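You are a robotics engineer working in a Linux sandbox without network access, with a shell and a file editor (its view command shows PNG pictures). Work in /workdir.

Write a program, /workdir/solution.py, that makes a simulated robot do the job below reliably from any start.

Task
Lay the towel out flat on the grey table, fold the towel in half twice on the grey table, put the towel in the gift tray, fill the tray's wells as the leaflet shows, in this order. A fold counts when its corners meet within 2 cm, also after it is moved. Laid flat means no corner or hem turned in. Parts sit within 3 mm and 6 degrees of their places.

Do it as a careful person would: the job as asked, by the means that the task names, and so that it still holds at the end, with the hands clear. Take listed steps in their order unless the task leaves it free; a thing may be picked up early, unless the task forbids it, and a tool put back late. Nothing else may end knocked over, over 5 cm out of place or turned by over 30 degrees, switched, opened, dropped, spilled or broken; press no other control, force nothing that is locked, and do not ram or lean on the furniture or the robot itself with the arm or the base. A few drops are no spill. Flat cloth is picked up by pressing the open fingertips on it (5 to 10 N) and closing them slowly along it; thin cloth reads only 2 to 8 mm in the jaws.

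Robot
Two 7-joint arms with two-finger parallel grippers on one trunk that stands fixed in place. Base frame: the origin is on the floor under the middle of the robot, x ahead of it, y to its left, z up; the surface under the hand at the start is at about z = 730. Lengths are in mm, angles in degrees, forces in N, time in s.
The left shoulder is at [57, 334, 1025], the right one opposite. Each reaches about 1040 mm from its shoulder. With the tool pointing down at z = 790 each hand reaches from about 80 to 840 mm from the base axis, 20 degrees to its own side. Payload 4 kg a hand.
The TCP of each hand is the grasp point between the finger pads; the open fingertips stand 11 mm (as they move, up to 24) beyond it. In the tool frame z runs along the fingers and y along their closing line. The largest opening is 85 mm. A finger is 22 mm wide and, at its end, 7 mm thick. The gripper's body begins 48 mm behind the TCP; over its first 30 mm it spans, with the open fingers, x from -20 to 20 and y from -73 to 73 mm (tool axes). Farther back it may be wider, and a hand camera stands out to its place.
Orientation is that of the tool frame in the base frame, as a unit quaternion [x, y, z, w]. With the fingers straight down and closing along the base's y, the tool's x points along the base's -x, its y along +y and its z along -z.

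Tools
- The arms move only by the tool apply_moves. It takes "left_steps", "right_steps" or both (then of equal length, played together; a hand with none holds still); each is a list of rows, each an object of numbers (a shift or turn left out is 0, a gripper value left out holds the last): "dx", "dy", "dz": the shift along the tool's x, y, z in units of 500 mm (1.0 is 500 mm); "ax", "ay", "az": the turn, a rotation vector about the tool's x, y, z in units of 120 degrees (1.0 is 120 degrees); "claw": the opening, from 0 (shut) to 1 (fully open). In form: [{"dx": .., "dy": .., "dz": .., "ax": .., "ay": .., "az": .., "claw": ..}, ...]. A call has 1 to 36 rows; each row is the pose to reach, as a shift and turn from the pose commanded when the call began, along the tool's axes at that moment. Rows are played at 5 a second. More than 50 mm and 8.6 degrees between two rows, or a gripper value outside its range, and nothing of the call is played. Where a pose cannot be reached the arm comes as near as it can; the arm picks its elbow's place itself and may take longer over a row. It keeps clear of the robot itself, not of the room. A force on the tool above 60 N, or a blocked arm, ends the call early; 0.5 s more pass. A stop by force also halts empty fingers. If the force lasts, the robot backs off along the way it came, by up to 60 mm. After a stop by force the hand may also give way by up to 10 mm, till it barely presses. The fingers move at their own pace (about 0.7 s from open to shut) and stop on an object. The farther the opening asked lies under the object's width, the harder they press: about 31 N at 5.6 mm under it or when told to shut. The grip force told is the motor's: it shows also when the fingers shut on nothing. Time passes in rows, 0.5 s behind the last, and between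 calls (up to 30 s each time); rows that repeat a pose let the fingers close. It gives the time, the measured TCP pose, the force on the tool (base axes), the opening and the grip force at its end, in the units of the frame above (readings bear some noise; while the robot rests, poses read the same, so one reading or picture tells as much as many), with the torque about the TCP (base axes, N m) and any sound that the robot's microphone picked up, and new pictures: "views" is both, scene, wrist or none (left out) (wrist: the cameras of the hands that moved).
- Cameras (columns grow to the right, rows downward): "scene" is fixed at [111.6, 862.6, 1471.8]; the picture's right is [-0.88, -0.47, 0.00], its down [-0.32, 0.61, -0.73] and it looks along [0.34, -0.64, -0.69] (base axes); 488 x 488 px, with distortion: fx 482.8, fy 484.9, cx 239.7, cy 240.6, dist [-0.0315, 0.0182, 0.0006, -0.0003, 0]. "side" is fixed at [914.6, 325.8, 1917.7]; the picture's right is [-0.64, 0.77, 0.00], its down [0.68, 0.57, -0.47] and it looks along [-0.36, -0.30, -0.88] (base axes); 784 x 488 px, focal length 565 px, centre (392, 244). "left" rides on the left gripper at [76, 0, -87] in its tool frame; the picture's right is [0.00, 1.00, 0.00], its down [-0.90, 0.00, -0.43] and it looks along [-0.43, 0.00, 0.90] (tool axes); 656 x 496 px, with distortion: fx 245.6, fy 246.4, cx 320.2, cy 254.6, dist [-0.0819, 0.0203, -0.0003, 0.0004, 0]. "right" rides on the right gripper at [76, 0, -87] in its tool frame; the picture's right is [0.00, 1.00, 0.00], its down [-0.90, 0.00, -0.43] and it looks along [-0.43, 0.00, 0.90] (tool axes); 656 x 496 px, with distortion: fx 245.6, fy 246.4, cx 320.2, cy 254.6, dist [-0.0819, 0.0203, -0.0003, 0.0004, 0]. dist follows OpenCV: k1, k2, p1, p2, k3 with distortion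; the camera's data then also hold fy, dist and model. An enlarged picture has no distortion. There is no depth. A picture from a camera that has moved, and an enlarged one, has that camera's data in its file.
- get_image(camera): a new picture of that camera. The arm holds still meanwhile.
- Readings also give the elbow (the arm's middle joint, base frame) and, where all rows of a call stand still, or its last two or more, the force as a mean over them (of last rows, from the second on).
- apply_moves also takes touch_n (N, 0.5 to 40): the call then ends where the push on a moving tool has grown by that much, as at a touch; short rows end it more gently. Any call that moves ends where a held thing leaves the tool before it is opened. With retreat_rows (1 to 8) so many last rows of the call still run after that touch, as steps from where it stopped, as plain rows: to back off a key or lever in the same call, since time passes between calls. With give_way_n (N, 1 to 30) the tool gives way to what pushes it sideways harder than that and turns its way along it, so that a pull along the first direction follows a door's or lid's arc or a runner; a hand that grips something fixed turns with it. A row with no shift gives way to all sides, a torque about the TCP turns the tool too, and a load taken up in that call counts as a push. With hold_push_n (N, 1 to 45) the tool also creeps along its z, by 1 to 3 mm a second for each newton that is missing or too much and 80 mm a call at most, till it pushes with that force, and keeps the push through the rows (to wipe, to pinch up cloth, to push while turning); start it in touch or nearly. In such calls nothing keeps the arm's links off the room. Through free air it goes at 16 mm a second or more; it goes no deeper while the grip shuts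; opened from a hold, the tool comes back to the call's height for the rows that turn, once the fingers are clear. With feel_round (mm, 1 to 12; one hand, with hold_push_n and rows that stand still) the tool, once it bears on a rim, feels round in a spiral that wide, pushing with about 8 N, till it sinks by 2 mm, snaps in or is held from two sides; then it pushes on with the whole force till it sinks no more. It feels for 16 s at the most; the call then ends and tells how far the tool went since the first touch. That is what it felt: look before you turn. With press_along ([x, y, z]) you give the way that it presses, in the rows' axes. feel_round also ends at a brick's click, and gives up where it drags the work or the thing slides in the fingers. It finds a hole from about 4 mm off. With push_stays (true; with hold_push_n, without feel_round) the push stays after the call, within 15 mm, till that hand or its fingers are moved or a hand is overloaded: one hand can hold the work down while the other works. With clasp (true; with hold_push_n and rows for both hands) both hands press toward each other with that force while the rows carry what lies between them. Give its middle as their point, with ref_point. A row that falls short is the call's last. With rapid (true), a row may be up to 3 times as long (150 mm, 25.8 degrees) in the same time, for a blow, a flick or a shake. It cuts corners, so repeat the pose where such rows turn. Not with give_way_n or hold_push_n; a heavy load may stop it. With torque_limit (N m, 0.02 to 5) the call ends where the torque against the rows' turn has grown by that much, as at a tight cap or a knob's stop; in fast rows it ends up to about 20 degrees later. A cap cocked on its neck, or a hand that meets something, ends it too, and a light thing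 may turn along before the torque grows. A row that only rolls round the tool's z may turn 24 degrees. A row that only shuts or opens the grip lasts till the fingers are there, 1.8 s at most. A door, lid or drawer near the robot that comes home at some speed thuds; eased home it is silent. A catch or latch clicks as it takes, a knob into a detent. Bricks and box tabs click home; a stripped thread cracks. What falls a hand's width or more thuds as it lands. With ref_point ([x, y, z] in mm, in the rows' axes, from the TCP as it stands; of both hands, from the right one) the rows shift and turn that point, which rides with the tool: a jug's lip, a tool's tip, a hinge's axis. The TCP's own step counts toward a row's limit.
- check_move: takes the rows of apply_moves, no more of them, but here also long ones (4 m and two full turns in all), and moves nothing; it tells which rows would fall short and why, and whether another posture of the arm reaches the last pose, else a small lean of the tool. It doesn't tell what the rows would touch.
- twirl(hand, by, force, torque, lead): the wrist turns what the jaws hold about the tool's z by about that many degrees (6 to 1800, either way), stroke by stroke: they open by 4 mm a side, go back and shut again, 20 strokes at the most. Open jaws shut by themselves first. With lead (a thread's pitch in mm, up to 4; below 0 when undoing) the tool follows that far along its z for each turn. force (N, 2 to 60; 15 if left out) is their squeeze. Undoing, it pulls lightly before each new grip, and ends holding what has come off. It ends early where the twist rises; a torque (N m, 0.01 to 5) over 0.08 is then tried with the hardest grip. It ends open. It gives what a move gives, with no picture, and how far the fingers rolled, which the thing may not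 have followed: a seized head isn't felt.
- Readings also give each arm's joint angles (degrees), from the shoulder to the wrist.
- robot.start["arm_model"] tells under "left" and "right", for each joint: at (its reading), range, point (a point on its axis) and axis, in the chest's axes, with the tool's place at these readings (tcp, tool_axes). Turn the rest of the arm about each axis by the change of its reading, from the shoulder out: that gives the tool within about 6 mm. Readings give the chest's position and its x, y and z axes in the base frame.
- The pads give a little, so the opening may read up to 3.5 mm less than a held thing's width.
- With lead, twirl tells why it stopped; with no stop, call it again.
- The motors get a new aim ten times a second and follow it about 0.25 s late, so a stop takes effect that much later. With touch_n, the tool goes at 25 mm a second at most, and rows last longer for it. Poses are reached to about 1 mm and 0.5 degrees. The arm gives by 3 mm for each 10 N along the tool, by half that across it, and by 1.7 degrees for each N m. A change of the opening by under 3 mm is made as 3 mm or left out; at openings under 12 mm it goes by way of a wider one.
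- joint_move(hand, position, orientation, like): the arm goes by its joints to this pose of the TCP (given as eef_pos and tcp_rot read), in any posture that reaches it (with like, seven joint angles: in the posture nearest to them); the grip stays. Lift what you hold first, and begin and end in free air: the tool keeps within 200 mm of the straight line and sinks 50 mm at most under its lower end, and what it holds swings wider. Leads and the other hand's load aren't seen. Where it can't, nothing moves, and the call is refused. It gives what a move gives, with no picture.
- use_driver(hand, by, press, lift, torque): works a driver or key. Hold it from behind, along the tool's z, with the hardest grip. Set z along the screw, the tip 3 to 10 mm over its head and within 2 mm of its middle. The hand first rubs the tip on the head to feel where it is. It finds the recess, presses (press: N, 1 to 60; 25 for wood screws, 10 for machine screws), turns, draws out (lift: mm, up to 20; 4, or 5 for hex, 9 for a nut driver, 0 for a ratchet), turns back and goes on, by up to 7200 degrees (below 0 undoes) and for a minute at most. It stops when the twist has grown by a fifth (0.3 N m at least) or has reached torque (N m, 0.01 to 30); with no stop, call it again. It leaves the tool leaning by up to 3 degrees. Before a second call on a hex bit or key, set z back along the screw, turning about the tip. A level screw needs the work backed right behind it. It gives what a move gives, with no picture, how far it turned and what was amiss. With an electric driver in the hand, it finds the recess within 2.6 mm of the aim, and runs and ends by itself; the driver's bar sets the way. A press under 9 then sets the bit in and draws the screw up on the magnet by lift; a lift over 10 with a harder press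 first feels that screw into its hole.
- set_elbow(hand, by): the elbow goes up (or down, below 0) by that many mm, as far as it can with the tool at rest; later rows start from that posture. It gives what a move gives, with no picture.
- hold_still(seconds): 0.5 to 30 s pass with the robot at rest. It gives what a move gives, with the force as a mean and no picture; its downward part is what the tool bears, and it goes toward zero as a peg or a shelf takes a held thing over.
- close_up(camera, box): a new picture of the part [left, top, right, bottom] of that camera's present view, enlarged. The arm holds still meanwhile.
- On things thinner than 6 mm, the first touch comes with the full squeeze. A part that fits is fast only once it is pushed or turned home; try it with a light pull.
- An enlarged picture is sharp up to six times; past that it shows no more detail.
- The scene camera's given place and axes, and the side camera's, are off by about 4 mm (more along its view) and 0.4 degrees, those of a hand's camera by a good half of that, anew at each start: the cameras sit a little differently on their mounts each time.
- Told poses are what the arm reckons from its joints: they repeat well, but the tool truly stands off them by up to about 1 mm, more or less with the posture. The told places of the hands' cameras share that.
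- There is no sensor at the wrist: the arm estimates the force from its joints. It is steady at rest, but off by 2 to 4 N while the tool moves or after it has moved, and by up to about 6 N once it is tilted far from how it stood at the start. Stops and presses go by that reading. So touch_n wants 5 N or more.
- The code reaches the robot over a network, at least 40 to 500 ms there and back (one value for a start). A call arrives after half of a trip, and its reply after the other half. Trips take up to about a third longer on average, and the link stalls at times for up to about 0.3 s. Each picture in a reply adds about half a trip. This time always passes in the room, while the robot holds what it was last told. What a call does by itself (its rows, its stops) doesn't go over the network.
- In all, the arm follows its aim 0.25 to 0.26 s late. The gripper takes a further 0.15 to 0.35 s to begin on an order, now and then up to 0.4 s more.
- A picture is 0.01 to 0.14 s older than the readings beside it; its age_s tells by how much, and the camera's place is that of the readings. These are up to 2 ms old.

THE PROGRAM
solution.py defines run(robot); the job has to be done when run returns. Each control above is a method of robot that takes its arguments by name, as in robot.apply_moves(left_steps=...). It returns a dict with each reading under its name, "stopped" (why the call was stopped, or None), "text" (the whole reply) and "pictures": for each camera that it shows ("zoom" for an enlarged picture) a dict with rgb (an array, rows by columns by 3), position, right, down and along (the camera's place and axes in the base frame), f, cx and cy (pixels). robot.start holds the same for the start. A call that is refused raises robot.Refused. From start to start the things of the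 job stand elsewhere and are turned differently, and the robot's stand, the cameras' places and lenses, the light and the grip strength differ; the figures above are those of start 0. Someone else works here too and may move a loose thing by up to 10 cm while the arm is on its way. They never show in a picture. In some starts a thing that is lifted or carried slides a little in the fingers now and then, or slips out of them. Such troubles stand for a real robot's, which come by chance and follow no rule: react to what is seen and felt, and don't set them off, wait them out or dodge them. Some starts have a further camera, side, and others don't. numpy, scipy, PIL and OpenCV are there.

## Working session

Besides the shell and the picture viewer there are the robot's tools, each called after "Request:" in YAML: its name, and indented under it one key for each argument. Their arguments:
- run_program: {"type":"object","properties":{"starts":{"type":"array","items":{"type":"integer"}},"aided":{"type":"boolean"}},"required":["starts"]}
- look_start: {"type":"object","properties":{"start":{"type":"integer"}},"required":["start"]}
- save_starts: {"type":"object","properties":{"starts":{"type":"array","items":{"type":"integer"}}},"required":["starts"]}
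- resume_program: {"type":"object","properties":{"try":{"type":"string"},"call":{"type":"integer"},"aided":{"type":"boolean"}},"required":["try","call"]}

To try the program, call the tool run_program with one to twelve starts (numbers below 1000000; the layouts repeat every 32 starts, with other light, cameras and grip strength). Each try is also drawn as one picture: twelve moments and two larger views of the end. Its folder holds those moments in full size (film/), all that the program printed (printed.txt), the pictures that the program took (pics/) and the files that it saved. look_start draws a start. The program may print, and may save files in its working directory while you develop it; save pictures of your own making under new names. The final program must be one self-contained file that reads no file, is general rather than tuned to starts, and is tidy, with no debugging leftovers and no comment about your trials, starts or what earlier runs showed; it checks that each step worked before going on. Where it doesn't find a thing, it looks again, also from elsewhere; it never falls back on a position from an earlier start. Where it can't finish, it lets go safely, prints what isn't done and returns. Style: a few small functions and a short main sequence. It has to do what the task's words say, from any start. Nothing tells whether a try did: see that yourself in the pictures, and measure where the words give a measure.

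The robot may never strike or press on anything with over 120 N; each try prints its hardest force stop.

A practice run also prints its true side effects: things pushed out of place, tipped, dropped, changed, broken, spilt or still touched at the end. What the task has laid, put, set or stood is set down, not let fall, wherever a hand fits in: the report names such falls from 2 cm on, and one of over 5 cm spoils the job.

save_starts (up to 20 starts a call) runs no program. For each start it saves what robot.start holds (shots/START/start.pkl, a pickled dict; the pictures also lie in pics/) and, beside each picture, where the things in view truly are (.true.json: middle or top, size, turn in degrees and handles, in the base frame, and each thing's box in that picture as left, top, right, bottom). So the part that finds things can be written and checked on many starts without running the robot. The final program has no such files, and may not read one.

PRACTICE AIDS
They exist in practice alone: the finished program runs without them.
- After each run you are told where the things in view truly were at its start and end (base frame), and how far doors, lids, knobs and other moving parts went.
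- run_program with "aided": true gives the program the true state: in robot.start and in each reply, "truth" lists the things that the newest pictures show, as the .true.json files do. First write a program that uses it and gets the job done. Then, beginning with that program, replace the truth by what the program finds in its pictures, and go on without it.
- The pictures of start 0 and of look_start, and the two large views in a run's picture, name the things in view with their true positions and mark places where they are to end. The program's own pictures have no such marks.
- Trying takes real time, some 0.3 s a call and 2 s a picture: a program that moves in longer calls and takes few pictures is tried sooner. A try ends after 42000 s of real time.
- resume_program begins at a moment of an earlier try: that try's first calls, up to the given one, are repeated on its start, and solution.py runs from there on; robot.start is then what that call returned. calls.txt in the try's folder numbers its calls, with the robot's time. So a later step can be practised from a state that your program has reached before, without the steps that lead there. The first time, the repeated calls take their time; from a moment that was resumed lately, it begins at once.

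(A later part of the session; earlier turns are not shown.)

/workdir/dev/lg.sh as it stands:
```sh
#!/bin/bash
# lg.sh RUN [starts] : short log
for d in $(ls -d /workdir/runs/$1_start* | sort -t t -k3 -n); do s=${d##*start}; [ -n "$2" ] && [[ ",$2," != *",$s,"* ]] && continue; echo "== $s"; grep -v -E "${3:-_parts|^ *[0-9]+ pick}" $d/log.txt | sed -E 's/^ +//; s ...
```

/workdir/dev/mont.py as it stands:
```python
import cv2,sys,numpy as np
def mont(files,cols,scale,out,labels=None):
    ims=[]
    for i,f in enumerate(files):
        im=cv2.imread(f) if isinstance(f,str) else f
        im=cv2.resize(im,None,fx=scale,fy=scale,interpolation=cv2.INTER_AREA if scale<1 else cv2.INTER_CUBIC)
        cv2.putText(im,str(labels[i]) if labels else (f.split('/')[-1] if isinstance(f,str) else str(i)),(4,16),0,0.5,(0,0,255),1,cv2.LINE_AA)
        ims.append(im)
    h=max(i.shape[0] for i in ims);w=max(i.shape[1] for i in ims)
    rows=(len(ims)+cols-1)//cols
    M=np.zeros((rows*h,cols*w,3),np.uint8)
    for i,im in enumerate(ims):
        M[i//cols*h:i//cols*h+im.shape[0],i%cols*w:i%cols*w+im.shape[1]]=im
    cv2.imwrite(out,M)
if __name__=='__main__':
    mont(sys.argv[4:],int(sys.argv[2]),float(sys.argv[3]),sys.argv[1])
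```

Request:
run_program:
  starts: [5,7,10,14,16,18,20,21,22,24,26,28]
  aided: true

```text
start 5: the program ran to its end; ended at 2551 s after 1121 calls; force stops 0; side effects: none; picture: runs/084_start5/film.png
truly, at the start (base frame, mm): towel middle [459.0, 95.0, 753.0], its own corners [[422.0, 207.0, 736.0], [425.0, 84.0, 731.0], [418.0, -11.0, 732.0], [524.0, 160.0, 731.0]], 20% lying open; grey table top [615.0, 55.0, 730.0], turned -90.0 degrees; gift tray top [475.0, -249.0, 735.0], turned -90.0 degrees; cedar block middle [469.0, 332.0, 752.0], turned 77.0 degrees; cedar block middle [436.0, 454.0, 752.0], turned 10.0 degrees; soap bar middle [614.0, 397.0, 752.0], turned -32.0 degrees; teal mending spool middle [359.0, 399.0, 753.0], turned 163.0 degrees; yellow mending spool middle [526.0, 377.0, 753.0], turned -126.0 degrees; cream mending spool middle [524.0, 494.0, 753.0], turned -127.0 degrees; gift tray middle [475.0, -275.0, 745.0], turned -90.0 degrees; gift tray leaflet middle [794.0, -121.0, 863.0], turned -87.0 degrees
truly, at the end (base frame, mm): towel middle [461.0, 25.0, 737.0], its own corners [[350.0, 80.0, 733.0], [434.0, 46.0, 731.0], [456.0, 173.0, 733.0], [331.0, 65.0, 734.0]], 36% lying open; grey table top [615.0, 55.0, 730.0], turned -90.0 degrees; gift tray top [475.0, -249.0, 735.0], turned -90.0 degrees; cedar block middle [681.0, 460.0, 744.0], turned -155.0 degrees; cedar block middle [436.0, 454.0, 752.0], turned 10.0 degrees; soap bar middle [727.0, 384.0, 752.0], turned -35.0 degrees; teal mending spool middle [351.0, 459.0, 753.0], turned 173.0 degrees; yellow mending spool middle [607.0, 490.0, 753.0], turned -116.0 degrees; cream mending spool middle [524.0, 494.0, 753.0], turned -127.0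 degrees; gift tray middle [475.0, -275.0, 745.0], turned -90.0 degrees; hand wheel middle [350.0, -560.0, 761.0], turned 90.0 degrees; stretcher middle [530.0, -532.0, 747.0], turned 0.0 degrees
Not done: folding and packing the towel (the towel would not lie flat, fold evenly and stay so in the tray).

start 7: the program ran to its end; ended at 2179 s after 942 calls; force stops 0; side effects: none; picture: runs/084_start7/film.png
truly, at the start (base frame, mm): towel middle [401.0, -10.0, 754.0], its own corners [[383.0, 138.0, 737.0], [355.0, -2.0, 731.0], [338.0, -135.0, 731.0], [471.0, 42.0, 731.0]], 26% lying open; grey table top [565.0, 5.0, 730.0], turned -90.0 degrees; gift tray top [425.0, -299.0, 735.0], turned -90.0 degrees; cedar block middle [508.0, 276.0, 752.0], turned 174.0 degrees; cedar block middle [402.0, 386.0, 752.0], turned -40.0 degrees; soap bar middle [583.0, 327.0, 752.0], turned 18.0 degrees; teal mending spool middle [409.0, 446.0, 753.0], turned -84.0 degrees; yellow mending spool middle [298.0, 214.0, 753.0], turned -134.0 degrees; cream mending spool middle [409.0, 300.0, 753.0], turned -83.0 degrees; gift tray leaflet middle [734.0, -154.0, 863.0], turned -99.0 degrees; gift tray middle [425.0, -325.0, 745.0], turned -90.0 degrees
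truly, at the end (base frame, mm): towel middle [327.0, 63.0, 729.0], its own corners [[463.0, -129.0, 736.0], [437.0, 239.0, 731.0], [199.0, 237.0, 675.0], [223.0, -120.0, 673.0]], 76% lying open; grey table top [565.0, 5.0, 730.0], turned -90.0 degrees; gift tray top [425.0, -299.0, 735.0], turned -90.0 degrees; cedar block middle [583.0, 411.0, 752.0], turned -171.0 degrees; cedar block middle [402.0, 386.0, 752.0], turned -40.0 degrees; soap bar middle [672.0, 336.0, 752.0], turned 19.0 degrees; teal mending spool middle [409.0, 446.0, 753.0], turned -84.0 degrees; yellow mending spool middle [327.0, 456.0, 753.0], turned -84.0 degrees; cream mending spool middle [492.0, 410.0, 753.0], turned -67.0 degrees; gift tray middle [425.0, -325.0, 745.0], turned -90.0 degrees
Not done: folding and packing the towel (the towel would not lie flat).

start 10: the program ran to its end; ended at 369 s after 176 calls; force stops 0; side effects: none; picture: runs/084_start10/film.png
truly, at the start (base frame, mm): towel middle [529.0, -1.0, 752.0], its own corners [[543.0, 108.0, 731.0], [473.0, 2.0, 731.0], [445.0, -109.0, 752.0], [581.0, 41.0, 731.0]], 19% lying open; grey table top [615.0, -45.0, 730.0], turned -90.0 degrees; gift tray top [475.0, -349.0, 735.0], turned -90.0 degrees; cedar block middle [582.0, 382.0, 752.0], turned 70.0 degrees; cedar block middle [477.0, 401.0, 752.0], turned -97.0 degrees; soap bar middle [672.0, 275.0, 752.0], turned -9.0 degrees; teal mending spool middle [544.0, 319.0, 753.0], turned 126.0 degrees; yellow mending spool middle [595.0, 210.0, 753.0], turned 148.0 degrees; cream mending spool middle [443.0, 236.0, 753.0], turned -51.0 degrees; gift tray leaflet middle [753.0, -226.0, 863.0], turned -95.0 degrees; gift tray middle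 [475.0, -375.0, 745.0], turned -90.0 degrees
truly, at the end (base frame, mm): towel middle [466.0, -338.0, 741.0], its own corners [[369.0, -410.0, 736.0], [374.0, -410.0, 737.0], [370.0, -411.0, 738.0], [368.0, -404.0, 741.0]], 24% lying open; grey table top [615.0, -45.0, 730.0], turned -90.0 degrees; gift tray top [475.0, -349.0, 735.0], turned -90.0 degrees; cedar block middle [582.0, 382.0, 752.0], turned 70.0 degrees; cedar block middle [477.0, 401.0, 752.0], turned -97.0 degrees; soap bar middle [727.0, 298.0, 752.0], turned -7.0 degrees; teal mending spool middle [666.0, 359.0, 753.0], turned 129.0 degrees; yellow mending spool middle [727.0, 209.0, 753.0], turned 149.0 degrees; cream mending spool middle [382.0, 359.0, 753.0], turned -33.0 degrees; gift tray middle [475.0, -375.0, 745.0], turned -90.0 degrees; gift tray leaflet middle [753.0, -226.0, 863.0], turned -95.0 degrees; stretcher middle [530.0, -632.0, 747.0], turned 0.0 degrees; hand wheel middle [350.0, -660.0, 761.0], turned 90.0 degrees; loom beam middle [524.0, -690.0, 743.0], turned -90.0 degrees
Done: the folded towel is in the gift tray and the six wells are filled.

start 14: the program ran to its end; ended at 1852 s after 817 calls; force stops 0; side effects: none; picture: runs/084_start14/film.png
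truly, at the start (base frame, mm): towel middle [522.0, 40.0, 750.0], its own corners [[516.0, 161.0, 731.0], [514.0, -2.0, 731.0], [435.0, -61.0, 734.0], [563.0, 76.0, 731.0]], 19% lying open; grey table top [615.0, -45.0, 730.0], turned -90.0 degrees; gift tray top [475.0, -349.0, 735.0], turned -90.0 degrees; cedar block middle [706.0, 160.0, 752.0], turned 22.0 degrees; cedar block middle [349.0, 199.0, 752.0], turned -108.0 degrees; soap bar middle [429.0, 313.0, 752.0], turned -23.0 degrees; teal mending spool middle [632.0, 250.0, 753.0], turned 109.0 degrees; yellow mending spool middle [516.0, 292.0, 753.0], turned 95.0 degrees; cream mending spool middle [338.0, 391.0, 753.0], turned -69.0 degrees; gift tray leaflet middle [768.0, -198.0, 863.0], turned -100.0 degrees; gift tray middle [475.0, -375.0, 745.0], turned -90.0 degrees
truly, at the end (base frame, mm): towel middle [450.0, -84.0, 739.0], its own corners [[348.0, -27.0, 731.0], [419.0, -57.0, 731.0], [417.0, 39.0, 735.0], [324.0, -45.0, 741.0]], 30% lying open; grey table top [615.0, -45.0, 730.0], turned -90.0 degrees; gift tray top [475.0, -349.0, 735.0], turned -90.0 degrees; cedar block middle [706.0, 160.0, 752.0], turned 22.0 degrees; cedar block middle [441.0, 402.0, 752.0], turned -81.0 degrees; soap bar middle [590.0, 388.0, 752.0], turned -14.0 degrees; teal mending spool middle [726.0, 252.0, 753.0], turned 109.0 degrees; yellow mending spool middle [516.0, 357.0, 753.0], turned 103.0 degrees; cream mending spool middle [338.0, 391.0, 753.0], turned -69.0 degrees; gift tray middle [475.0, -375.0, 745.0], turned -90.0 degrees; hand wheel middle [350.0, -660.0, 761.0], turned 90.0 degrees; stretcher middle [530.0, -632.0, 747.0], turned 0.0 degrees; loom beam middle [524.0, -690.0, 743.0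], turned -90.0 degrees
Not done: folding and packing the towel (the towel would not lie flat, fold evenly and stay so in the tray).

start 16: the program ran to its end; ended at 768 s after 345 calls; force stops 0; side effects: none; picture: runs/084_start16/film.png
truly, at the start (base frame, mm): towel middle [545.0, 59.0, 757.0], its own corners [[509.0, 163.0, 738.0], [496.0, 37.0, 731.0], [498.0, -39.0, 776.0], [592.0, 143.0, 731.0]], 19% lying open; grey table top [615.0, -45.0, 730.0], turned -90.0 degrees; gift tray top [475.0, -349.0, 735.0], turned -90.0 degrees; cedar block middle [468.0, 249.0, 752.0], turned 12.0 degrees; cedar block middle [328.0, 255.0, 752.0], turned -162.0 degrees; soap bar middle [386.0, 358.0, 752.0], turned -95.0 degrees; teal mending spool middle [403.0, 244.0, 753.0], turned 106.0 degrees; yellow mending spool middle [589.0, 261.0, 753.0], turned -16.0 degrees; cream mending spool middle [710.0, 337.0, 753.0], turned -107.0 degrees; gift tray leaflet middle [781.0, -303.0, 863.0], turned -100.0 degrees; gift tray middle [475.0, -375.0, 745.0], turned -90.0 degrees
truly, at the end (base frame, mm): towel middle [458.0, -353.0, 741.0], its own corners [[353.0, -275.0, 736.0], [352.0, -291.0, 744.0], [364.0, -291.0, 736.0], [373.0, -280.0, 736.0]], 27% lying open; grey table top [615.0, -45.0, 730.0], turned -90.0 degrees; gift tray top [475.0, -349.0, 735.0], turned -90.0 degrees; cedar block middle [529.0, 420.0, 752.0], turned 33.0 degrees; cedar block middle [648.0, 420.0, 752.0], turned -138.0 degrees; soap bar middle [386.0, 358.0, 752.0], turned -95.0 degrees; teal mending spool middle [469.0, 359.0, 753.0], turned 123.0 degrees; yellow mending spool middle [588.0, 359.0, 753.0], turned -5.0 degrees; cream mending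 spool middle [710.0, 337.0, 753.0], turned -107.0 degrees; gift tray middle [475.0, -375.0, 745.0], turned -90.0 degrees; gift tray leaflet middle [781.0, -303.0, 863.0], turned -100.0 degrees; stretcher middle [530.0, -632.0, 747.0], turned 0.0 degrees; hand wheel middle [350.0, -660.0, 761.0], turned 90.0 degrees; loom beam middle [524.0, -690.0, 743.0], turned -90.0 degrees
Done: the folded towel is in the gift tray and the six wells are filled.

start 18: the program ran to its end; ended at 1018 s after 426 calls; force stops 0; side effects: none; picture: runs/084_start18/film.png
truly, at the start (base frame, mm): towel middle [403.0, -114.0, 753.0], its own corners [[364.0, -22.0, 731.0], [364.0, -145.0, 731.0], [377.0, -246.0, 748.0], [490.0, -92.0, 731.0]], 19% lying open; grey table top [515.0, -145.0, 730.0], turned -90.0 degrees; gift tray top [375.0, -449.0, 735.0], turned -90.0 degrees; cedar block middle [251.0, 187.0, 752.0], turned 45.0 degrees; cedar block middle [484.0, 92.0, 752.0], turned -65.0 degrees; soap bar middle [550.0, 121.0, 752.0], turned 113.0 degrees; teal mending spool middle [343.0, 165.0, 753.0], turned 164.0 degrees; yellow mending spool middle [469.0, 266.0, 753.0], turned -75.0 degrees; cream mending spool middle [239.0, 10.0, 753.0], turned -137.0 degrees; gift tray leaflet middle [706.0, -390.0, 863.0], turned -87.0 degrees; gift tray middle [375.0, -475.0, 745.0], turned -90.0 degrees
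truly, at the end (base frame, mm): towel middle [353.0, -182.0, 737.0], its own corners [[238.0, -129.0, 731.0], [322.0, -123.0, 731.0], [343.0, -52.0, 732.0], [228.0, -137.0, 735.0]], 32% lying open; grey table top [515.0, -145.0, 730.0], turned -90.0 degrees; gift tray top [375.0, -449.0, 735.0], turned -90.0 degrees; cedar block middle [551.0, 259.0, 752.0], turned 75.0 degrees; cedar block middle [625.0, 80.0, 752.0], turned -59.0 degrees; soap bar middle [625.0, 170.0, 752.0], turned 121.0 degrees; teal mending spool middle [340.0, 259.0, 753.0], turned -180.0 degrees; yellow mending spool middle [469.0, 266.0, 753.0], turned -75.0 degrees; cream mending spool middle [401.0, 319.0, 753.0], turned -78.0 degrees
Not done: folding and packing the towel (the towel would not lie flat, fold evenly and stay so in the tray).

start 20: the program ran to its end; ended at 1074 s after 459 calls; force stops 0; side effects: none; picture: runs/084_start20/film.png
truly, at the start (base frame, mm): towel middle [484.0, 94.0, 753.0], its own corners [[462.0, 194.0, 739.0], [444.0, 107.0, 731.0], [433.0, -15.0, 733.0], [578.0, 149.0, 731.0]], 22% lying open; grey table top [565.0, 5.0, 730.0], turned -90.0 degrees; gift tray top [425.0, -299.0, 735.0], turned -90.0 degrees; cedar block middle [370.0, 342.0, 752.0], turned -162.0 degrees; cedar block middle [311.0, 316.0, 752.0], turned -40.0 degrees; soap bar middle [426.0, 263.0, 752.0], turned 3.0 degrees; teal mending spool middle [335.0, 401.0, 753.0], turned 8.0 degrees; yellow mending spool middle [462.0, 389.0, 753.0], turned 90.0 degrees; cream mending spool middle [674.0, 270.0, 753.0], turned 144.0 degrees; gift tray leaflet middle [757.0, -105.0, 863.0], turned -89.0 degrees; gift tray middle [425.0, -325.0, 745.0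], turned -90.0 degrees
truly, at the end (base frame, mm): towel middle [411.0, -299.0, 741.0], its own corners [[305.0, -242.0, 736.0], [319.0, -224.0, 740.0], [314.0, -224.0, 742.0], [316.0, -241.0, 752.0]], 26% lying open; grey table top [565.0, 5.0, 730.0], turned -90.0 degrees; gift tray top [425.0, -299.0, 735.0], turned -90.0 degrees; cedar block middle [405.0, 450.0, 752.0], turned -145.0 degrees; cedar block middle [495.0, 467.0, 752.0], turned -20.0 degrees; soap bar middle [555.0, 409.0, 752.0], turned 22.0 degrees; teal mending spool middle [335.0, 401.0, 753.0], turned 8.0 degrees; yellow mending spool middle [462.0, 389.0, 753.0], turned 90.0 degrees; cream mending spool middle [674.0, 270.0, 753.0], turned 144.0 degrees; gift tray middle [425.0, -325.0, 745.0], turned -90.0 degrees; stretcher middle [480.0, -582.0, 747.0], turned 0.0 degrees; hand wheel middle [300.0, -610.0, 761.0], turned 90.0 degrees; loom beam middle [474.0, -640.0, 743.0], turned -90.0 degrees; gift tray leaflet middle [757.0, -105.0, 863.0], turned -89.0 degrees
Done: the folded towel is in the gift tray and the six wells are filled.

start 21: the program ran to its end; ended at 1538 s after 654 calls; force stops 0; side effects: none; picture: runs/084_start21/film.png
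truly, at the start (base frame, mm): towel middle [392.0, 44.0, 756.0], its own corners [[353.0, 164.0, 734.0], [344.0, 38.0, 731.0], [363.0, -91.0, 733.0], [486.0, 87.0, 731.0]], 21% lying open; grey table top [515.0, -45.0, 730.0], turned -90.0 degrees; gift tray top [375.0, -349.0, 735.0], turned -90.0 degrees; cedar block middle [533.0, 213.0, 752.0], turned -95.0 degrees; cedar block middle [371.0, 204.0, 752.0], turned -92.0 degrees; soap bar middle [435.0, 423.0, 752.0], turned 87.0 degrees; teal mending spool middle [539.0, 297.0, 753.0], turned -105.0 degrees; yellow mending spool middle [342.0, 263.0, 753.0], turned 57.0 degrees; cream mending spool middle [608.0, 337.0, 753.0], turned -95.0 degrees; gift tray leaflet middle [644.0, -306.0, 863.0], turned -91.0 degrees; gift tray middle [375.0, -375.0, 745.0], turned -90.0 degrees
truly, at the end (base frame, mm): towel middle [348.0, -84.0, 740.0], its own corners [[253.0, -26.0, 735.0], [313.0, -64.0, 731.0], [320.0, 40.0, 731.0], [226.0, -41.0, 739.0]], 31% lying open; grey table top [515.0, -45.0, 730.0], turned -90.0 degrees; gift tray top [375.0, -349.0, 735.0], turned -90.0 degrees; cedar block middle [625.0, 211.0, 752.0], turned -92.0 degrees; cedar block middle [579.0, 419.0, 752.0], turned -66.0 degrees; soap bar middle [435.0, 423.0, 752.0], turned 87.0 degrees; teal mending spool middle [519.0, 361.0, 753.0], turned -97.0 degrees; yellow mending spool middle [354.0, 361.0, 753.0], turned 74.0 degrees; cream mending spool middle [608.0, 337.0, 753.0], turned -95.0 degrees; gift tray middle [375.0, -375.0, 745.0], turned -90.0 degrees; gift tray leaflet middle [644.0, -306.0, 863.0], turned -91.0 degrees; stretcher middle [430.0, -632.0, 747.0], turned 0.0 degrees; hand wheel middle [250.0, -660.0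, 761.0], turned 90.0 degrees; loom beam middle [424.0, -690.0, 743.0], turned -90.0 degrees
Not done: folding and packing the towel (the towel would not lie flat, fold evenly and stay so in the tray).

start 22: the program ran to its end; ended at 804 s after 320 calls; force stops 0; side effects: none; picture: runs/084_start22/film.png
truly, at the start (base frame, mm): towel middle [576.0, 51.0, 752.0], its own corners [[590.0, 168.0, 736.0], [540.0, 40.0, 731.0], [532.0, -47.0, 783.0], [669.0, 89.0, 731.0]], 20% lying open; grey table top [615.0, 55.0, 730.0], turned -90.0 degrees; gift tray top [475.0, -249.0, 735.0], turned -90.0 degrees; cedar block middle [369.0, 294.0, 752.0], turned 116.0 degrees; cedar block middle [544.0, 421.0, 752.0], turned -22.0 degrees; soap bar middle [435.0, 342.0, 752.0], turned 169.0 degrees; teal mending spool middle [629.0, 298.0, 753.0], turned -98.0 degrees; yellow mending spool middle [501.0, 329.0, 753.0], turned 156.0 degrees; cream mending spool middle [338.0, 414.0, 753.0], turned 80.0 degrees; gift tray leaflet middle [785.0, -171.0, 863.0], turned -99.0 degrees; gift tray middle [475.0, -275.0, 745.0], turned -90.0 degrees
truly, at the end (base frame, mm): towel middle [460.0, 116.0, 733.0], its own corners [[608.0, 303.0, 738.0], [597.0, -80.0, 731.0], [308.0, -62.0, 731.0], [322.0, 299.0, 731.0]], 90% lying open; grey table top [615.0, 55.0, 730.0], turned -90.0 degrees; gift tray top [475.0, -249.0, 735.0], turned -90.0 degrees; cedar block middle [425.0, 456.0, 752.0], turned 142.0 degrees; cedar block middle [530.0, 455.0, 752.0], turned -18.0 degrees; soap bar middle [725.0, 380.0, 752.0], turned 171.0 degrees; teal mending spool middle [726.0, 291.0, 753.0], turned -98.0 degrees; yellow mending spool middle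 [621.0, 456.0, 753.0], turned 170.0 degrees; cream mending spool middle [335.0, 456.0, 753.0], turned 89.0 degrees; gift tray leaflet middle [785.0, -171.0, 863.0], turned -99.0 degrees
Not done: folding and packing the towel (the towel would not lie flat, fold evenly and stay so in the tray).

start 24: the program ran to its end; ended at 701 s after 277 calls; force stops 0; side effects: none; picture: runs/084_start24/film.png
truly, at the start (base frame, mm): towel middle [549.0, -28.0, 752.0], its own corners [[571.0, 80.0, 731.0], [506.0, -35.0, 731.0], [442.0, -136.0, 731.0], [601.0, 15.0, 731.0]], 21% lying open; grey table top [615.0, -45.0, 730.0], turned -90.0 degrees; gift tray top [475.0, -349.0, 735.0], turned -90.0 degrees; cedar block middle [427.0, 353.0, 752.0], turned -21.0 degrees; cedar block middle [449.0, 283.0, 752.0], turned -99.0 degrees; soap bar middle [493.0, 399.0, 752.0], turned 71.0 degrees; teal mending spool middle [659.0, 214.0, 753.0], turned -62.0 degrees; yellow mending spool middle [347.0, 159.0, 753.0], turned 47.0 degrees; cream mending spool middle [474.0, 211.0, 753.0], turned -58.0 degrees; gift tray middle [475.0, -375.0, 745.0], turned -90.0 degrees; gift tray leaflet middle [769.0, -184.0, 863.0], turned -99.0 degrees
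truly, at the end (base frame, mm): towel middle [459.0, -339.0, 742.0], its own corners [[368.0, -420.0, 746.0], [362.0, -407.0, 742.0], [363.0, -411.0, 738.0], [373.0, -418.0, 736.0]], 25% lying open; grey table top [615.0, -45.0, 730.0], turned -90.0 degrees; gift tray top [475.0, -349.0, 735.0], turned -90.0 degrees; cedar block middle [427.0, 353.0, 752.0], turned -21.0 degrees; cedar block middle [637.0, 388.0, 752.0], turned -87.0 degrees; soap bar middle [493.0, 399.0, 752.0], turned 71.0 degrees; teal mending spool middle [726.0, 209.0, 753.0], turned -61.0 degrees; yellow mending spool middle [352.0, 388.0, 753.0], turned 89.0 degrees; cream mending spool middle [562.0, 358.0, 753.0], turned -38.0 degrees; gift tray middle [475.0, -375.0, 745.0], turned -90.0 degrees; stretcher middle [530.0, -632.0, 747.0], turned 0.0 degrees; hand wheel middle [350.0, -660.0, 761.0], turned 90.0 degrees; gift tray leaflet middle [769.0, -184.0, 863.0], turned -99.0 degrees; loom beam middle [524.0, -690.0, 743.0], turned -90.0 degrees
Done: the folded towel is in the gift tray and the six wells are filled.

start 26: the program ran to its end; ended at 1741 s after 765 calls; force stops 0; side effects: none; picture: runs/084_start26/film.png
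truly, at the start (base frame, mm): towel middle [414.0, -1.0, 753.0], its own corners [[404.0, 143.0, 737.0], [375.0, 1.0, 731.0], [326.0, -24.0, 731.0], [517.0, 6.0, 731.0]], 20% lying open; grey table top [565.0, 5.0, 730.0], turned -90.0 degrees; gift tray top [425.0, -299.0, 735.0], turned -90.0 degrees; cedar block middle [479.0, 286.0, 752.0], turned 26.0 degrees; cedar block middle [300.0, 400.0, 752.0], turned 58.0 degrees; soap bar middle [378.0, 249.0, 752.0], turned -126.0 degrees; teal mending spool middle [540.0, 374.0, 753.0], turned 180.0 degrees; yellow mending spool middle [599.0, 299.0, 753.0], turned -43.0 degrees; cream mending spool middle [511.0, 446.0, 753.0], turned 46.0 degrees; gift tray leaflet middle [707.0, -87.0, 863.0], turned -83.0 degrees; gift tray middle [425.0, -325.0, 745.0], turned -90.0 degrees
truly, at the end (base frame, mm): towel middle [494.0, 35.0, 739.0], its own corners [[575.0, -65.0, 749.0], [580.0, 187.0, 744.0], [364.0, 224.0, 732.0], [433.0, -43.0, 765.0]], 51% lying open; grey table top [565.0, 5.0, 730.0], turned -90.0 degrees; gift tray top [425.0, -299.0, 735.0], turned -90.0 degrees; cedar block middle [435.0, 409.0, 752.0], turned 44.0 degrees; cedar block middle [300.0, 400.0, 752.0], turned 58.0 degrees; soap bar middle [377.0, 468.0, 752.0], turned -89.0 degrees; teal mending spool middle [587.0, 409.0, 753.0], turned -178.0 degrees; yellow mending spool middle [677.0, 303.0, 753.0], turned -41.0 degrees; cream mending spool middle [511.0, 446.0, 753.0], turned 46.0 degrees; gift tray leaflet middle [707.0, -87.0, 863.0], turned -83.0 degrees; gift tray middle [425.0, -325.0, 745.0], turned -90.0 degrees
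Not done: folding and packing the towel (the towel would not lie flat).

start 28: the program ran to its end; ended at 1982 s after 854 calls; force stops 0; side effects: none; picture: runs/084_start28/film.png
truly, at the start (base frame, mm): towel middle [489.0, 81.0, 752.0], its own corners [[449.0, 175.0, 731.0], [456.0, 46.0, 731.0], [466.0, -61.0, 735.0], [506.0, 122.0, 731.0]], 19% lying open; grey table top [615.0, 55.0, 730.0], turned -90.0 degrees; gift tray top [475.0, -249.0, 735.0], turned -90.0 degrees; cedar block middle [536.0, 359.0, 752.0], turned 168.0 degrees; cedar block middle [730.0, 328.0, 752.0], turned -27.0 degrees; soap bar middle [320.0, 361.0, 752.0], turned 175.0 degrees; teal mending spool middle [563.0, 290.0, 753.0], turned 106.0 degrees; yellow mending spool middle [445.0, 300.0, 753.0], turned 165.0 degrees; cream mending spool middle [440.0, 377.0, 753.0], turned 171.0 degrees; gift tray leaflet middle [760.0, -117.0, 863.0], turned -81.0 degrees; gift tray middle [475.0, -275.0, 745.0], turned -90.0 degrees
truly, at the end (base frame, mm): towel middle [434.0, -7.0, 735.0], its own corners [[345.0, 84.0, 731.0], [332.0, 46.0, 732.0], [332.0, 58.0, 740.0], [338.0, 58.0, 738.0]], 26% lying open; grey table top [615.0, 55.0, 730.0], turned -90.0 degrees; gift tray top [475.0, -249.0, 735.0], turned -90.0 degrees; cedar block middle [516.0, 446.0, 752.0], turned 171.0 degrees; cedar block middle [730.0, 328.0, 752.0], turned -27.0 degrees; soap bar middle [396.0, 516.0, 752.0], turned -163.0 degrees; teal mending spool middle [561.0, 457.0, 753.0], turned 125.0 degrees; yellow mending spool middle [441.0, 456.0, 753.0], turned -172.0 degrees; cream mending spool middle [351.0, 457.0, 753.0], turned -173.0 degrees; gift tray middle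 [475.0, -275.0, 745.0], turned -90.0 degrees; hand wheel middle [350.0, -560.0, 761.0], turned 90.0 degrees; stretcher middle [530.0, -532.0, 747.0], turned 0.0 degrees; loom beam middle [524.0, -590.0, 743.0], turned -90.0 degrees
Not done: folding and packing the towel (the towel would not lie flat, fold evenly and stay so in the tray).
```

```bash
cd /workdir; dev/lg.sh 084 "" "_parts|hem |stretch|survey|site|trail|to edge|draw_in|tray \[|open 0.[3-9][0-9] *$|open 0.[12][0-9] *$|pinch" | cut -c1-130
```

```text
== 5
58 STOP row 5 (left hand): the held thing left the tool at [500.1,352.9,826.2] [380.4,-361.0,1044.1]
343 s24 1.02 [301,408,299,421] blunt 5 open 1.00 
353 views #180 [300,407,298,421] open 1.00 
393 views #193 [210,301,208,302] open 0.50 0,1 1,7 skew [-6.5,-8.9] true -3.0
418 drawn [-0.0,-1.0] True 4.3 9.7
427 s29 0.31 [203,127,172,164] blunt 3 open 0.30 -28,-13 45,49 25,-13 -41,-23 max 112 over [5.5,12.5]
431 s30 0.31 [203,130,165,164] blunt 2 open 0.30 -28,-13 45,49 25,-13 -41,-23 max 112 over [3.0,13.0]
448 SHORT l [457,219,1080,270,0,0] at [469,204,1053,262] r [457,9,1080,90,0,0] at [440,-2,1048,81] w 13 (row 13: joint 6,7 at its 
481 s31 0.29 [142,124,199,200] blunt 8 open 0.28 67,-15 -24,23 -44,-48 2,39 max 115 over [20.5,14.5]
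511 s32 0.24 [172,222,84,187] blunt 11 open 0.23 42,64 -18,-80 8,82 -32,-67 max 164 over [22.0,19.5]
538 shake_out
661 shake_out
1147 shake_out
1172 STOP row 2 (right hand): the held thing left the tool at [457.8,340.2,1102.6] [457.5,-113.8,1104.4]
1294 STOP row 12 (left hand): the held thing left the tool at [457.3,237.7,1103.7] [457.7,-9.5,1104.1]
1498 views #678 [203,298,210,303] open 0.51 -3,-10 -8,7 skew [-8.9,-4.8] true -8.5
1525 drawn [-0.0,-1.0] True 3.5 5.1
1533 s69 0.28 [211,154,228,149] blunt 21 open 0.27 -14,-10 7,3 -5,7 11,-1 max 27 over [-2.5,14.5]
1537 s70 0.28 [212,154,228,149] blunt 21 open 0.27 -14,-10 7,3 -5,7 11,-1 max 27 over [-2.5,14.5]
1556 SHORT l [457,212,1080,270,0,0] at [467,197,1053,263] r [457,16,1080,90,0,0] at [440,4,1046,81] w 13 (row 13: joint 6,7 at its
1588 s71 0.29 [351,298,66,194] blunt 156 open 0.28 17,-90 -15,82 -43,82 41,-74 max 182 over [38.0,-4.0]
1620 s72 0.27 [138,379,138,196] blunt 30 open 0.27 56,121 -56,-125 72,117 -73,-113 max 273 over [10.0,18.0]
1656 STOP row 11 (left hand): the held thing left the tool at [491.0,152.3,758.9] [379.2,-475.8,1044.7]
1672 shake_out
1790 shake_out
1950 shake_out
2312 shake_out
2513 views #1106 [214,293,210,309] open 0.49 -10,-33 -1,10 skew [-9.7,-11.7] true -21.5
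2539 drawn [-0.0,-1.0] True 9.2 9.7
2548 s106 0.37 [201,177,161,158] blunt 6 open 0.36 -84,34 19,15
2551 END real 7181
== 7
433 shake_out
513 untwist left [-137,-49,-124,94,-45,60,116] [-10,4,-16,90,1,85,-6]
648 views #291 [209,289,218,296] open 0.52 0,20 -45,-21 skew [-3.8,1.2] true -20.5
676 drawn [-0.0,-1.0] True 4.1 3.5
685 s36 0.31 [216,152,227,116] blunt 7 open 0.29 -4,-18 -24,-8 -8,-4 35,30 max 70 over [0.0,-12.0]
689 s37 0.31 [216,152,227,116] blunt 7 open 0.29 -4,-18 -24,-8 -8,-4 35,30 max 70 over [0.0,-12.0]
720 s38 0.33 [182,219,242,183] blunt 21 open 0.33 0,115 4,39 -24,-78 20,-76 max 194
754 s39 0.33 [187,173,230,295] blunt 76 open 0.33 -51,119 -19,33 62,-41 7,-112 max 238
788 s40 0.36 [175,374,68,298] blunt 31 open 0.35 -54,100 56,-75 32,-138 -34,114 max 260
825 untwist right [-128,-52,-128,84,-43,63,97] [-2,4,-7,90,0,85,-5]
829 s41 0.31 [144,418,311,71] blunt 43 open 0.31 -39,105 65,-64 -76,92 49,-133 max 257 over [18.5,20.0]
858 shake_out
1045 shake_out
1235 STOP row 2 (left hand): the held thing left the tool at [405.1,230.4,1102.9] [405.3,-97.8,1103.5]
1677 shake_out
2079 shake_out
2178 END real 6134
== 10
36 grasp failed left [445.0,238.3,748.0,166.1,0.0,0.0] 52.5
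281 views #141 [207,292,205,300] open 0.51 -2,4 2,-7 skew [7.3,8.0] true 5.5
311 drawn [0.0,1.0] True 9.9 3.5
320 s27 0.26 [212,140,209,155] blunt 7 open 0.26 -4,7 0,-7 6,-3 -2,4 max 16 over [15.0,0.5]
326 s28 0.26 [212,140,210,154] blunt 7 open 0.26 -4,7 0,-7 6,-3 -2,4 max 16 over [13.5,0.5]
354 drawn [0.0,1.0] True 8.7 7.2
367 s29 0.27 [212,155,211,134] blunt 12 open 0.24 -2,5 0,-2 4,-1 -1,-1 max 9 over [6.0,-7.0]
367 in tray True [[141.0,202.5],[108.1,83.0]]
369 END real 930
== 14
60 grasp failed left [348.2,197.7,746.0,161.8,0.0,0.0] 49.9
296 views #156 [210,296,203,298] open 0.50 -4,2 2,-4 skew [3.3,3.5] true 3.0
325 drawn [0.0,1.0] True 11.5 4.7
334 s28 0.31 [164,170,197,158] blunt 9 open 0.31 40,-50 -41,15 43,31 -41,5 max 104 over [5.0,0.5]
337 s29 0.31 [161,171,199,161] blunt 9 open 0.31 40,-50 -41,15 43,31 -41,5 max 104 over [5.5,2.0]
366 s30 0.34 [193,172,145,211] blunt 5 open 0.34 40,88 -16,98 14,-116 -38,-70 max 215
526 views #257 [210,294,207,295] open 0.50 -17,4 3,1 skew [2.8,2.9] true 1.5
554 drawn [0.0,1.0] True 11.5 12.7
563 s39 0.31 [91,186,213,184] blunt 2 open 0.31 -51,32 80,-30 26,-26 -54,24 max 144 over [22.5,5.5]
567 s40 0.31 [136,349,213,184] blunt 115 open 0.31 -51,32 80,-30 26,-26 -54,24 max 144 over [22.5,5.5]
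599 s41 0.54 [240,234,168,282] blunt 3 open 0.54 -29,-77
783 untwist left [-140,-54,-127,81,-44,66,109] [-13,4,-19,90,1,85,-6]
876 shake_out
1220 shake_out
1594 shake_out
1645 untwist right [-138,-55,-128,79,-44,66,105] [-11,4,-17,90,1,85,-6]
1670 STOP row 2 (left hand): the held thing left the tool at [456.6,239.7,1101.6] [457.6,-215.1,1103.7]
1812 views #801 [207,295,206,304] open 0.50 -1,-7 1,16 skew [-9.8,-14.0] true -11.5
1840 drawn [-0.0,-1.0] True 9.6 4.0
1849 s91 0.31 [200,157,126,164] blunt 0 open 0.30 -53,-22 40,62 42,-34 -29,-4 max 125 over [11.5,15.5]
1852 END real 4783
== 16
232 views #119 [211,299,207,302] open 0.50 -3,6 0,-5 skew [6.3,5.6] true 5.5
260 drawn [0.0,1.0] True 10.0 3.6
269 s16 0.32 [151,138,188,215] blunt 3 open 0.31 -34,24 -28,11 25,10 37,-44 max 98 over [-1.5,12.5]
273 s17 0.32 [179,153,199,139] blunt 7 open 0.31 -34,24 -28,11 25,10 37,-44 max 98 over [2.5,-2.0]
290 SHORT l [455,114,1080,-90,0,0] at [438,117,1047,-81] r [455,-86,1080,-270,0,0] at [466,-79,1052,-262] w 11 (row 11: joint 6,7 
325 s18 0.26 [228,124,129,198] blunt 17 open 0.26 41,54 -56,-28 -15,19 29,-45 max 127 over [35.0,22.5]
357 s19 0.17 [122,285,80,153] blunt 15 open 0.17 -9,32 -23,60 0,-54 32,-38 max 115 over [15.5,25.0]
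386 shake_out
683 views #311 [209,296,208,305] open 0.52 -2,9 -3,-4 skew [-8.7,-9.3] true -6.5
713 drawn [-0.0,-1.0] True 4.4 8.4
722 s34 0.29 [207,159,219,161] blunt 11 open 0.28 -8,-6 2,-11 -8,10 13,8 max 26 over [-2.0,14.5]
729 s35 0.29 [207,160,218,161] blunt 11 open 0.28 -8,-6 2,-11 -8,10 13,8 max 26 over [-2.0,15.0]
753 drawn [-0.0,-1.0] True 10.4 8.0
766 s36 0.29 [209,169,206,142] blunt 8 open 0.27 -8,-7 -8,9 4,-7 12,4 max 25 over [1.5,-2.0]
766 in tray True [[150.9,218.9],[123.9,78.1]]
768 END real 2275
== 18
152 STOP row 2 (left hand): the held thing left the tool at [358.2,121.9,1104.1] [357.9,-293.7,1104.6]
294 s17 0.99 [291,406,285,409] blunt 2 open 1.00 
304 views #149 [292,408,285,410] open 1.00 
320 SHORT l [158,-9,947,90,0,0] at [237,-80,917,181] r [158,-273,947,-270,-28,0] at [500,-76,934,-179] he arm can: row 9 (row 9: t
320 drawn [1.0,0.0] False 2.8 2.8
329 s20 0.25 [336,119,303,91] blunt 37 open 0.26 -150,-46 -127,38 144,14 134,-6 max 300 over [18.0,18.0]
373 untwist right [161,-41,134,106,39,48,-137] [8,3,3,90,0,85,-4]
562 views #247 [192,294,204,290] open 0.48 3,0 -12,0 skew [-0.5,0.2] true 0.0
568 s31 0.48 [192,295,204,290] blunt 1 open 0.48 3,0 -12,0
604 s32 0.32 [262,371,107,158] blunt 27 open 0.33 74,-116 82,-106 -56,124 -98,98 max 275 over [28.0,32.5]
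623 STOP row 2 (left hand): the held thing left the tool at [357.9,62.2,1103.2] [357.1,-234.0,1104.2]
644 s33 0.20 [185,167,139,134] blunt 24 open 0.21 59,46 31,37 -10,-35 -79,-48 max 175 over [8.5,-6.0]
675 shake_out
923 s42 0.99 [288,407,293,408] blunt 3 open 1.00 
933 views #397 [289,408,292,408] open 1.00 
975 views #411 [202,296,205,293] open 0.51 -1,2 3,9 skew [-2.2,-3.0] true -3.5
1003 drawn [-0.0,-1.0] True 9.2 4.0
1012 s47 0.31 [192,167,112,158] blunt 6 open 0.32 -55,-27 60,58 39,-13 -45,-19 max 143 over [0.0,9.0]
1017 END real 2721
== 20
213 s14 0.99 [292,404,292,411] blunt 4 open 1.00 
223 views #113 [293,405,292,412] open 1.00 
266 views #126 [209,296,203,299] open 0.52 1,2 -4,-21 skew [10.7,9.4] true 11.5
293 drawn [0.0,1.0] True 4.4 10.1
302 s19 0.26 [214,144,201,152] blunt 12 open 0.27 0,16 -3,6 0,-12 3,-9 max 28 over [24.5,-1.5]
306 s20 0.26 [216,144,201,152] blunt 13 open 0.27 0,16 -3,6 0,-12 3,-9 max 28 over [26.0,-1.5]
353 shake_out
564 shake_out
676 shake_out
781 shake_out
987 views #426 [207,298,202,296] open 0.50 -4,-2 -4,9 skew [-6.4,-4.8] true -5.5
1015 drawn [-0.0,-1.0] True 4.0 4.0
1024 s43 0.27 [212,143,203,154] blunt 4 open 0.27 3,-6 -1,10 3,10 -5,-14 max 24 over [0.5,16.5]
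1033 s44 0.27 [212,144,203,155] blunt 4 open 0.27 3,-6 -1,10 3,10 -5,-14 max 24 over [1.0,17.5]
1058 drawn [-0.0,-1.0] True 9.2 3.6
1072 s45 0.26 [202,141,201,141] blunt 2 open 0.26 2,-8 0,9 6,9 -8,-9 max 23 over [0.0,10.5]
1072 in tray True [[146.5,198.3],[107.2,74.1]]
1074 END real 3544
== 21
13 untwist left [-6,-3,-19,110,-1,72,-12] [1,4,-3,90,0,85,-4]
79 grasp failed left [369.8,205.3,746.0,177.6,0.0,0.0] 50.4
85 untwist left [7,-3,-6,110,0,72,-14] [3,4,-1,90,0,85,-4]
142 STOP row 2 (right hand): the held thing left the tool at [358.4,226.9,1104.2] [358.3,-199.1,1104.6]
311 s23 1.02 [297,411,298,407] blunt 4 open 1.00 
321 views #169 [297,410,294,408] open 1.00 
362 views #182 [207,302,206,308] open 0.51 -7,9 -22,-14 skew [6.4,9.6] true -11.5
368 s28 0.52 [206,301,210,309] blunt 14 open 0.51 -7,9 -22,-14
674 shake_out
936 shake_out
1012 untwist right [-127,-47,-125,100,-45,57,110] [-2,4,-7,90,0,85,-5]
1318 shake_out
1367 untwist right [-129,-45,-127,100,-43,56,108] [-2,3,-8,90,0,85,-5]
1495 views #638 [210,297,203,306] open 0.52 -1,-4 -4,17 skew [-9.8,-13.6] true -10.5
1525 drawn [-0.0,-1.0] True 9.2 3.6
1534 s74 0.32 [200,172,105,164] blunt 4 open 0.31 -52,-18 -25,-3 35,-41 42,63 max 124 over [-1.0,18.5]
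1538 END real 3997
== 22
44 grasp failed left [501.1,325.9,748.0,179.0,0.0,0.0] 52.4
803 END real 1572
== 24
318 views #142 [208,295,205,301] open 0.51 1,-7 -1,9 skew [-10.8,-10.1] true -8.0
350 drawn [-0.0,-1.0] True 8.7 3.0
359 s21 0.28 [208,149,226,147] blunt 17 open 0.27 -10,-9 10,5 8,-2 -8,7 max 27 over [-3.5,18.0]
364 s22 0.28 [209,149,226,147] blunt 17 open 0.27 -10,-9 10,5 8,-2 -8,7 max 27 over [-3.5,17.5]
412 shake_out
462 untwist left [-141,-54,-127,80,-44,66,108] [-8,4,-14,90,1,85,-5]
602 views #242 [204,295,207,299] open 0.49 4,-10 -5,3 skew [5.4,0.0] true 6.5
634 drawn [0.0,1.0] True 8.4 3.4
644 s32 0.26 [206,138,205,150] blunt 3 open 0.26 -2,-8 -6,6 8,6 -2,-4 max 18 over [12.0,-4.0]
653 s33 0.26 [206,138,206,150] blunt 4 open 0.26 -2,-8 -6,6 8,6 -2,-4 max 18 over [12.0,-4.0]
683 drawn [-0.0,1.0] True 8.4 4.9
697 s34 0.27 [209,153,209,138] blunt 12 open 0.25 2,-6 -4,7 -4,3 6,-4 max 16 over [12.5,-10.5]
697 in tray True [[147.3,203.2],[124.9,84.1]]
700 END real 1834
== 26
171 s11 1.00 [294,405,292,411] blunt 4 open 1.00 
181 views #101 [293,406,292,412] open 1.00 
221 views #114 [207,299,203,295] open 0.50 2,1 -3,-5 skew [3.2,1.2] true 3.0
247 drawn [0.0,1.0] True 4.0 7.9
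256 s16 0.27 [217,151,206,156] blunt 12 open 0.27 -6,8 4,8 6,-6 -5,-8 max 19 over [14.5,-0.5]
259 s17 0.27 [218,152,206,156] blunt 12 open 0.27 -6,8 4,8 6,-6 -5,-8 max 19 over [14.0,-1.0]
286 shake_out
566 shake_out
610 untwist right [-131,-50,-130,86,-41,62,99] [-4,4,-10,90,0,85,-5]
1053 shake_out
1128 untwist right [-129,-52,-126,86,-44,64,101] [-4,4,-10,90,0,85,-5]
1192 shake_out
1603 shake_out
1657 STOP row 2 (left hand): the held thing left the tool at [408.8,220.9,1100.5] [409.8,-97.0,1103.1]
1677 untwist right [-127,-53,-128,82,-43,65,95] [-1,4,-7,90,0,85,-5]
1741 END real 5003
== 28
78 grasp failed left [534.2,358.5,746.0,168.1,0.0,0.0] 50.4
474 shake_out
633 views #287 [209,295,206,294] open 0.50 2,-3 -5,-1 skew [0.5,-0.8] true 1.0
659 drawn [-0.0,-1.0] True 6.8 4.4
668 s37 0.25 [212,131,215,161] blunt 13 open 0.24 -6,0 7,12 -1,0 0,-12 max 25 over [3.0,11.0]
672 s38 0.25 [212,131,215,161] blunt 12 open 0.24 -6,0 7,12 -1,0 0,-12 max 25 over [3.5,10.0]
718 shake_out
1302 views #573 [207,294,206,298] open 0.50 1,-4 -3,0 skew [-3.1,-1.0] true 2.0
1329 drawn [-0.0,-1.0] True 6.8 5.3
1338 s61 0.26 [203,140,213,158] blunt 22 open 0.26 -8,-4 -5,-4 -4,-12 18,20 max 38 over [15.5,-2.0]
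1342 s62 0.26 [203,140,213,158] blunt 22 open 0.26 -8,-4 -5,-4 -4,-12 18,20 max 38 over [14.5,-1.5]
1362 SHORT l [457,204,1080,270,0,0] at [466,189,1050,263] r [457,20,1080,90,0,0] at [440,7,1045,81] w 13 (row 13: joint 6,7 at its
1396 s63 0.34 [168,202,179,275] blunt 18 open 0.34 44,75 -16,-61 20,92 -50,-107 max 210
1429 s64 0.29 [119,376,147,211] blunt 39 open 0.29 78,114 62,118 -68,-100 -72,-132 max 289 over [17.0,18.0]
1491 shake_out
1624 shake_out
1753 shake_out
1943 views #839 [207,294,203,298] open 0.52 1,-5 -6,1 skew [-2.2,0.0] true 3.0
1969 drawn [-0.0,-1.0] True 5.5 4.8
1978 s82 0.27 [210,142,206,167] blunt 11 open 0.26 -5,-4 1,-4 -5,-16 8,22 max 40 over [5.5,23.5]
1982 END real 6318
```

```bash
cd /workdir; grep -n "^def " dev/src_before_B/c_cloth.py | cut -c1-110; sed -n '/^def fold(/,/^def to_tray/p' dev/src_before_B/c_cloth.py; ls -la --time-style=+%H:%M dev/x*.py dev/y*.py dev/t*.py dev/e*.py | awk '{printf "%s %s %s; ",$7,$5,$6}'; ls runs | sed 's/_start.*//' | uniq -c | awk '{printf "%s:%s ",$2,$1}'
```

```text
78:def see_towel(hands, site, height=430, turn=0):
88:def exact_corners(hands, site):
93:def best_tips(towel, side):
112:def on_cloth(hand, xy, up, yaw, lean=(0, 0)):
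118:def pair_of(first, second, up):
133:def holding(hands):
137:def pinch(hands, spots, opening=48):
151:def let_go(hands, which, opening=40):
156:def take_tips(hands, site, towel, tips):
167:def gap_of(hands):
171:def lead(hands, path, step=25, rigid=False):
185:def hang_up(hands, site):
193:def stretch(hands, most):
205:def lay_down(hands, site, to_edge):
218:def trail(hands, site, hand):
228:def set_down(hands, site):
237:def shake_out(hands, site, towel):
249:def spread(hands, site, towel, side):
267:def draw_in(hands, site, towel):
279:def on_table(hands, site):
289:def lay_flat(hands, site):
303:def pinch_layers(hands, spots, least):
314:def fold(hands, site, ends, drop, way, goal, layers):
329:def fold_twice(hands, site):
344:def to_tray(hands, site):
362:def towel_at_tray(hands, site):
367:def lies_in_tray(hands, site):
377:def out_of_tray(hands, site):
def fold(hands, site, ends, drop, way, goal, layers):
    """Lifts the towel by two places on its middle line and lays the hanging halves down, the crease at a goal."""
    if pinch_layers(hands, pair_of(*ends, -1.5 * layers), 3.3 * (layers - 1)):
        gap = 1.025 * gap_of(hands)
        square = across(way) * np.sign(gap @ across(way)) * length(gap)
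        path = [(drop + 55, drop + 25, 0), (drop + 30, drop - 5, 0), (60, 35, 20), (20, 8, 25), (0, 2, 25)]
        if not (lead(hands, [(ends.mean(0), drop + 25, gap, 0 * X)])
                or lead(hands, [(goal - way * back, up, square, -way * lean) for back, up, lean in path])):
            let_go(hands, BOTH, 30)
            hands.move({hand: in_reach(hand, pose(hands.aim[hand][:2] + SIDE[hand] * 90 * Y, TABLE + 150, hands.aim[hand][3]))
                        for hand in BOTH})
            return
    set_down(hands, site)


def fold_twice(hands, site):
    """Folds the flat towel lengthwise, then across; returns whether both folds came out even."""
    corners = exact_corners(hands, site)
    ends = (corners[[0, 2]] + corners[[1, 3]]) / 2 + 2 * X
    crease = np.array([max(site.near + 25, 330 - .22 * abs(site.middle[1])), site.middle[1]])
    fold(hands, site, ends + np.outer((16, -16), unit(ends[1] - ends[0])), TOWEL[0] / 2, -X, crease, 1)
    if not see_towel(hands, site).is_oblong(TOWEL / (2, 1), 9, 14):
        return False
    corners = exact_corners(hands, site)
    ends = (corners[[0, 1]] + corners[[3, 2]]) / 2
    crease = np.array([site.tray[0] - 20, site.right + 75])
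    fold(hands, site, ends + np.outer((11, -18), unit(ends[1] - ends[0])), TOWEL[1] / 2, -Y, crease, 2)
    return see_towel(hands, site).is_oblong(TOWEL / 2, 9, 15)


def to_tray(hands, site):
dev/e1.py 1353 18:38; dev/e2.py 848 18:40; dev/e3.py 965 18:44; dev/e4.py 760 19:17; dev/e5.py 748 19:24; dev/t1.py 1228 19:33; dev/t2.py 959 19:35; dev/t3.py 551 19:35; dev/t4.py 1044 19:36; dev/t5.py 1131 20:48; dev/t6.py 1133 21:10; dev/t7.py 976 21:24; dev/t8.py 1974 02:21; dev/t9.py 531 10:39; dev/tm.py 850 19:39; dev/x1.py 338 21:27; dev/x10.py 498 09:20; dev/x11.py 895 09:36; dev/x12.py 1133 09:54; dev/x13.py 1058 09:57; dev/x14.py 1096 10:05; dev/x15.py 1150 10:15; dev/x16.py 1409 10:40; dev/x17.py 145 11:22; dev/x2.py 1734 20:08; dev/x3.py 813 20:40; dev/x4.py 1288 20:32; dev/x5.py 1098 21:10; dev/x6.py 1368 22:30; dev/x7.py 758 00:48; dev/x8.py 824 05:21; dev/x9.py 1347 05:41; dev/xh.py 8359 11:22; dev/y1.py 3347 15:00; dev/y10.py 2449 20:50; dev/y2.py 2136 16:24; dev/y3.py 1266 19:37; dev/y4.py 2614 19:51; dev/y5.py 930 20:15; dev/y6.py 2110 20:24; dev/y7.py 671 20:34; dev/y8.py 2048 20:37; dev/y9.py 2318 20:42; dev/yh.py 1435 16:24; 003:1 004:2 005:1 006:2 007:1 008:1 009:1 010:1 011:1 012:1 013:1 014:1 015:1 016:12 017:6 018:6 019:1 020:1 021:1 022:1 023:1 024:1 025:1 026:6 027:1 028:6 029:1 030:1 031:1 032:1 033:1 034:6 035:1 036:1 037:1 038:1 039:1 040:1 041:1 042:1 043:1 044:1 045:1 046:1 047:1 048:1 049:6 050:6 051:1 052:1 053:1 054:1 055:1 056:1 057:1 058:1 059:1 060:1 061:1 062:1 063:1 064:1 065:1 066:1 067:1 068:1 069:1 070:1 071:1 072:1 073:1 074:1 075:1 076:1 077:1 078:1 079:1 080:1 081:1 082:1 083:1 084:12 
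```

```bash
cd /workdir/dev; python3 mont.py m.png 6 0.5 $(for x in 5:29 5:69 10:27 14:28 14:91 16:16 16:34 18:47 20:19 20:43 21:74 24:21 24:32 26:16 28:37 28:61 28:82 7:36; do ls ../runs/084_start${x%:*}/s${x#*:}_towel.jpg; done)
```

```text
(no output)
```

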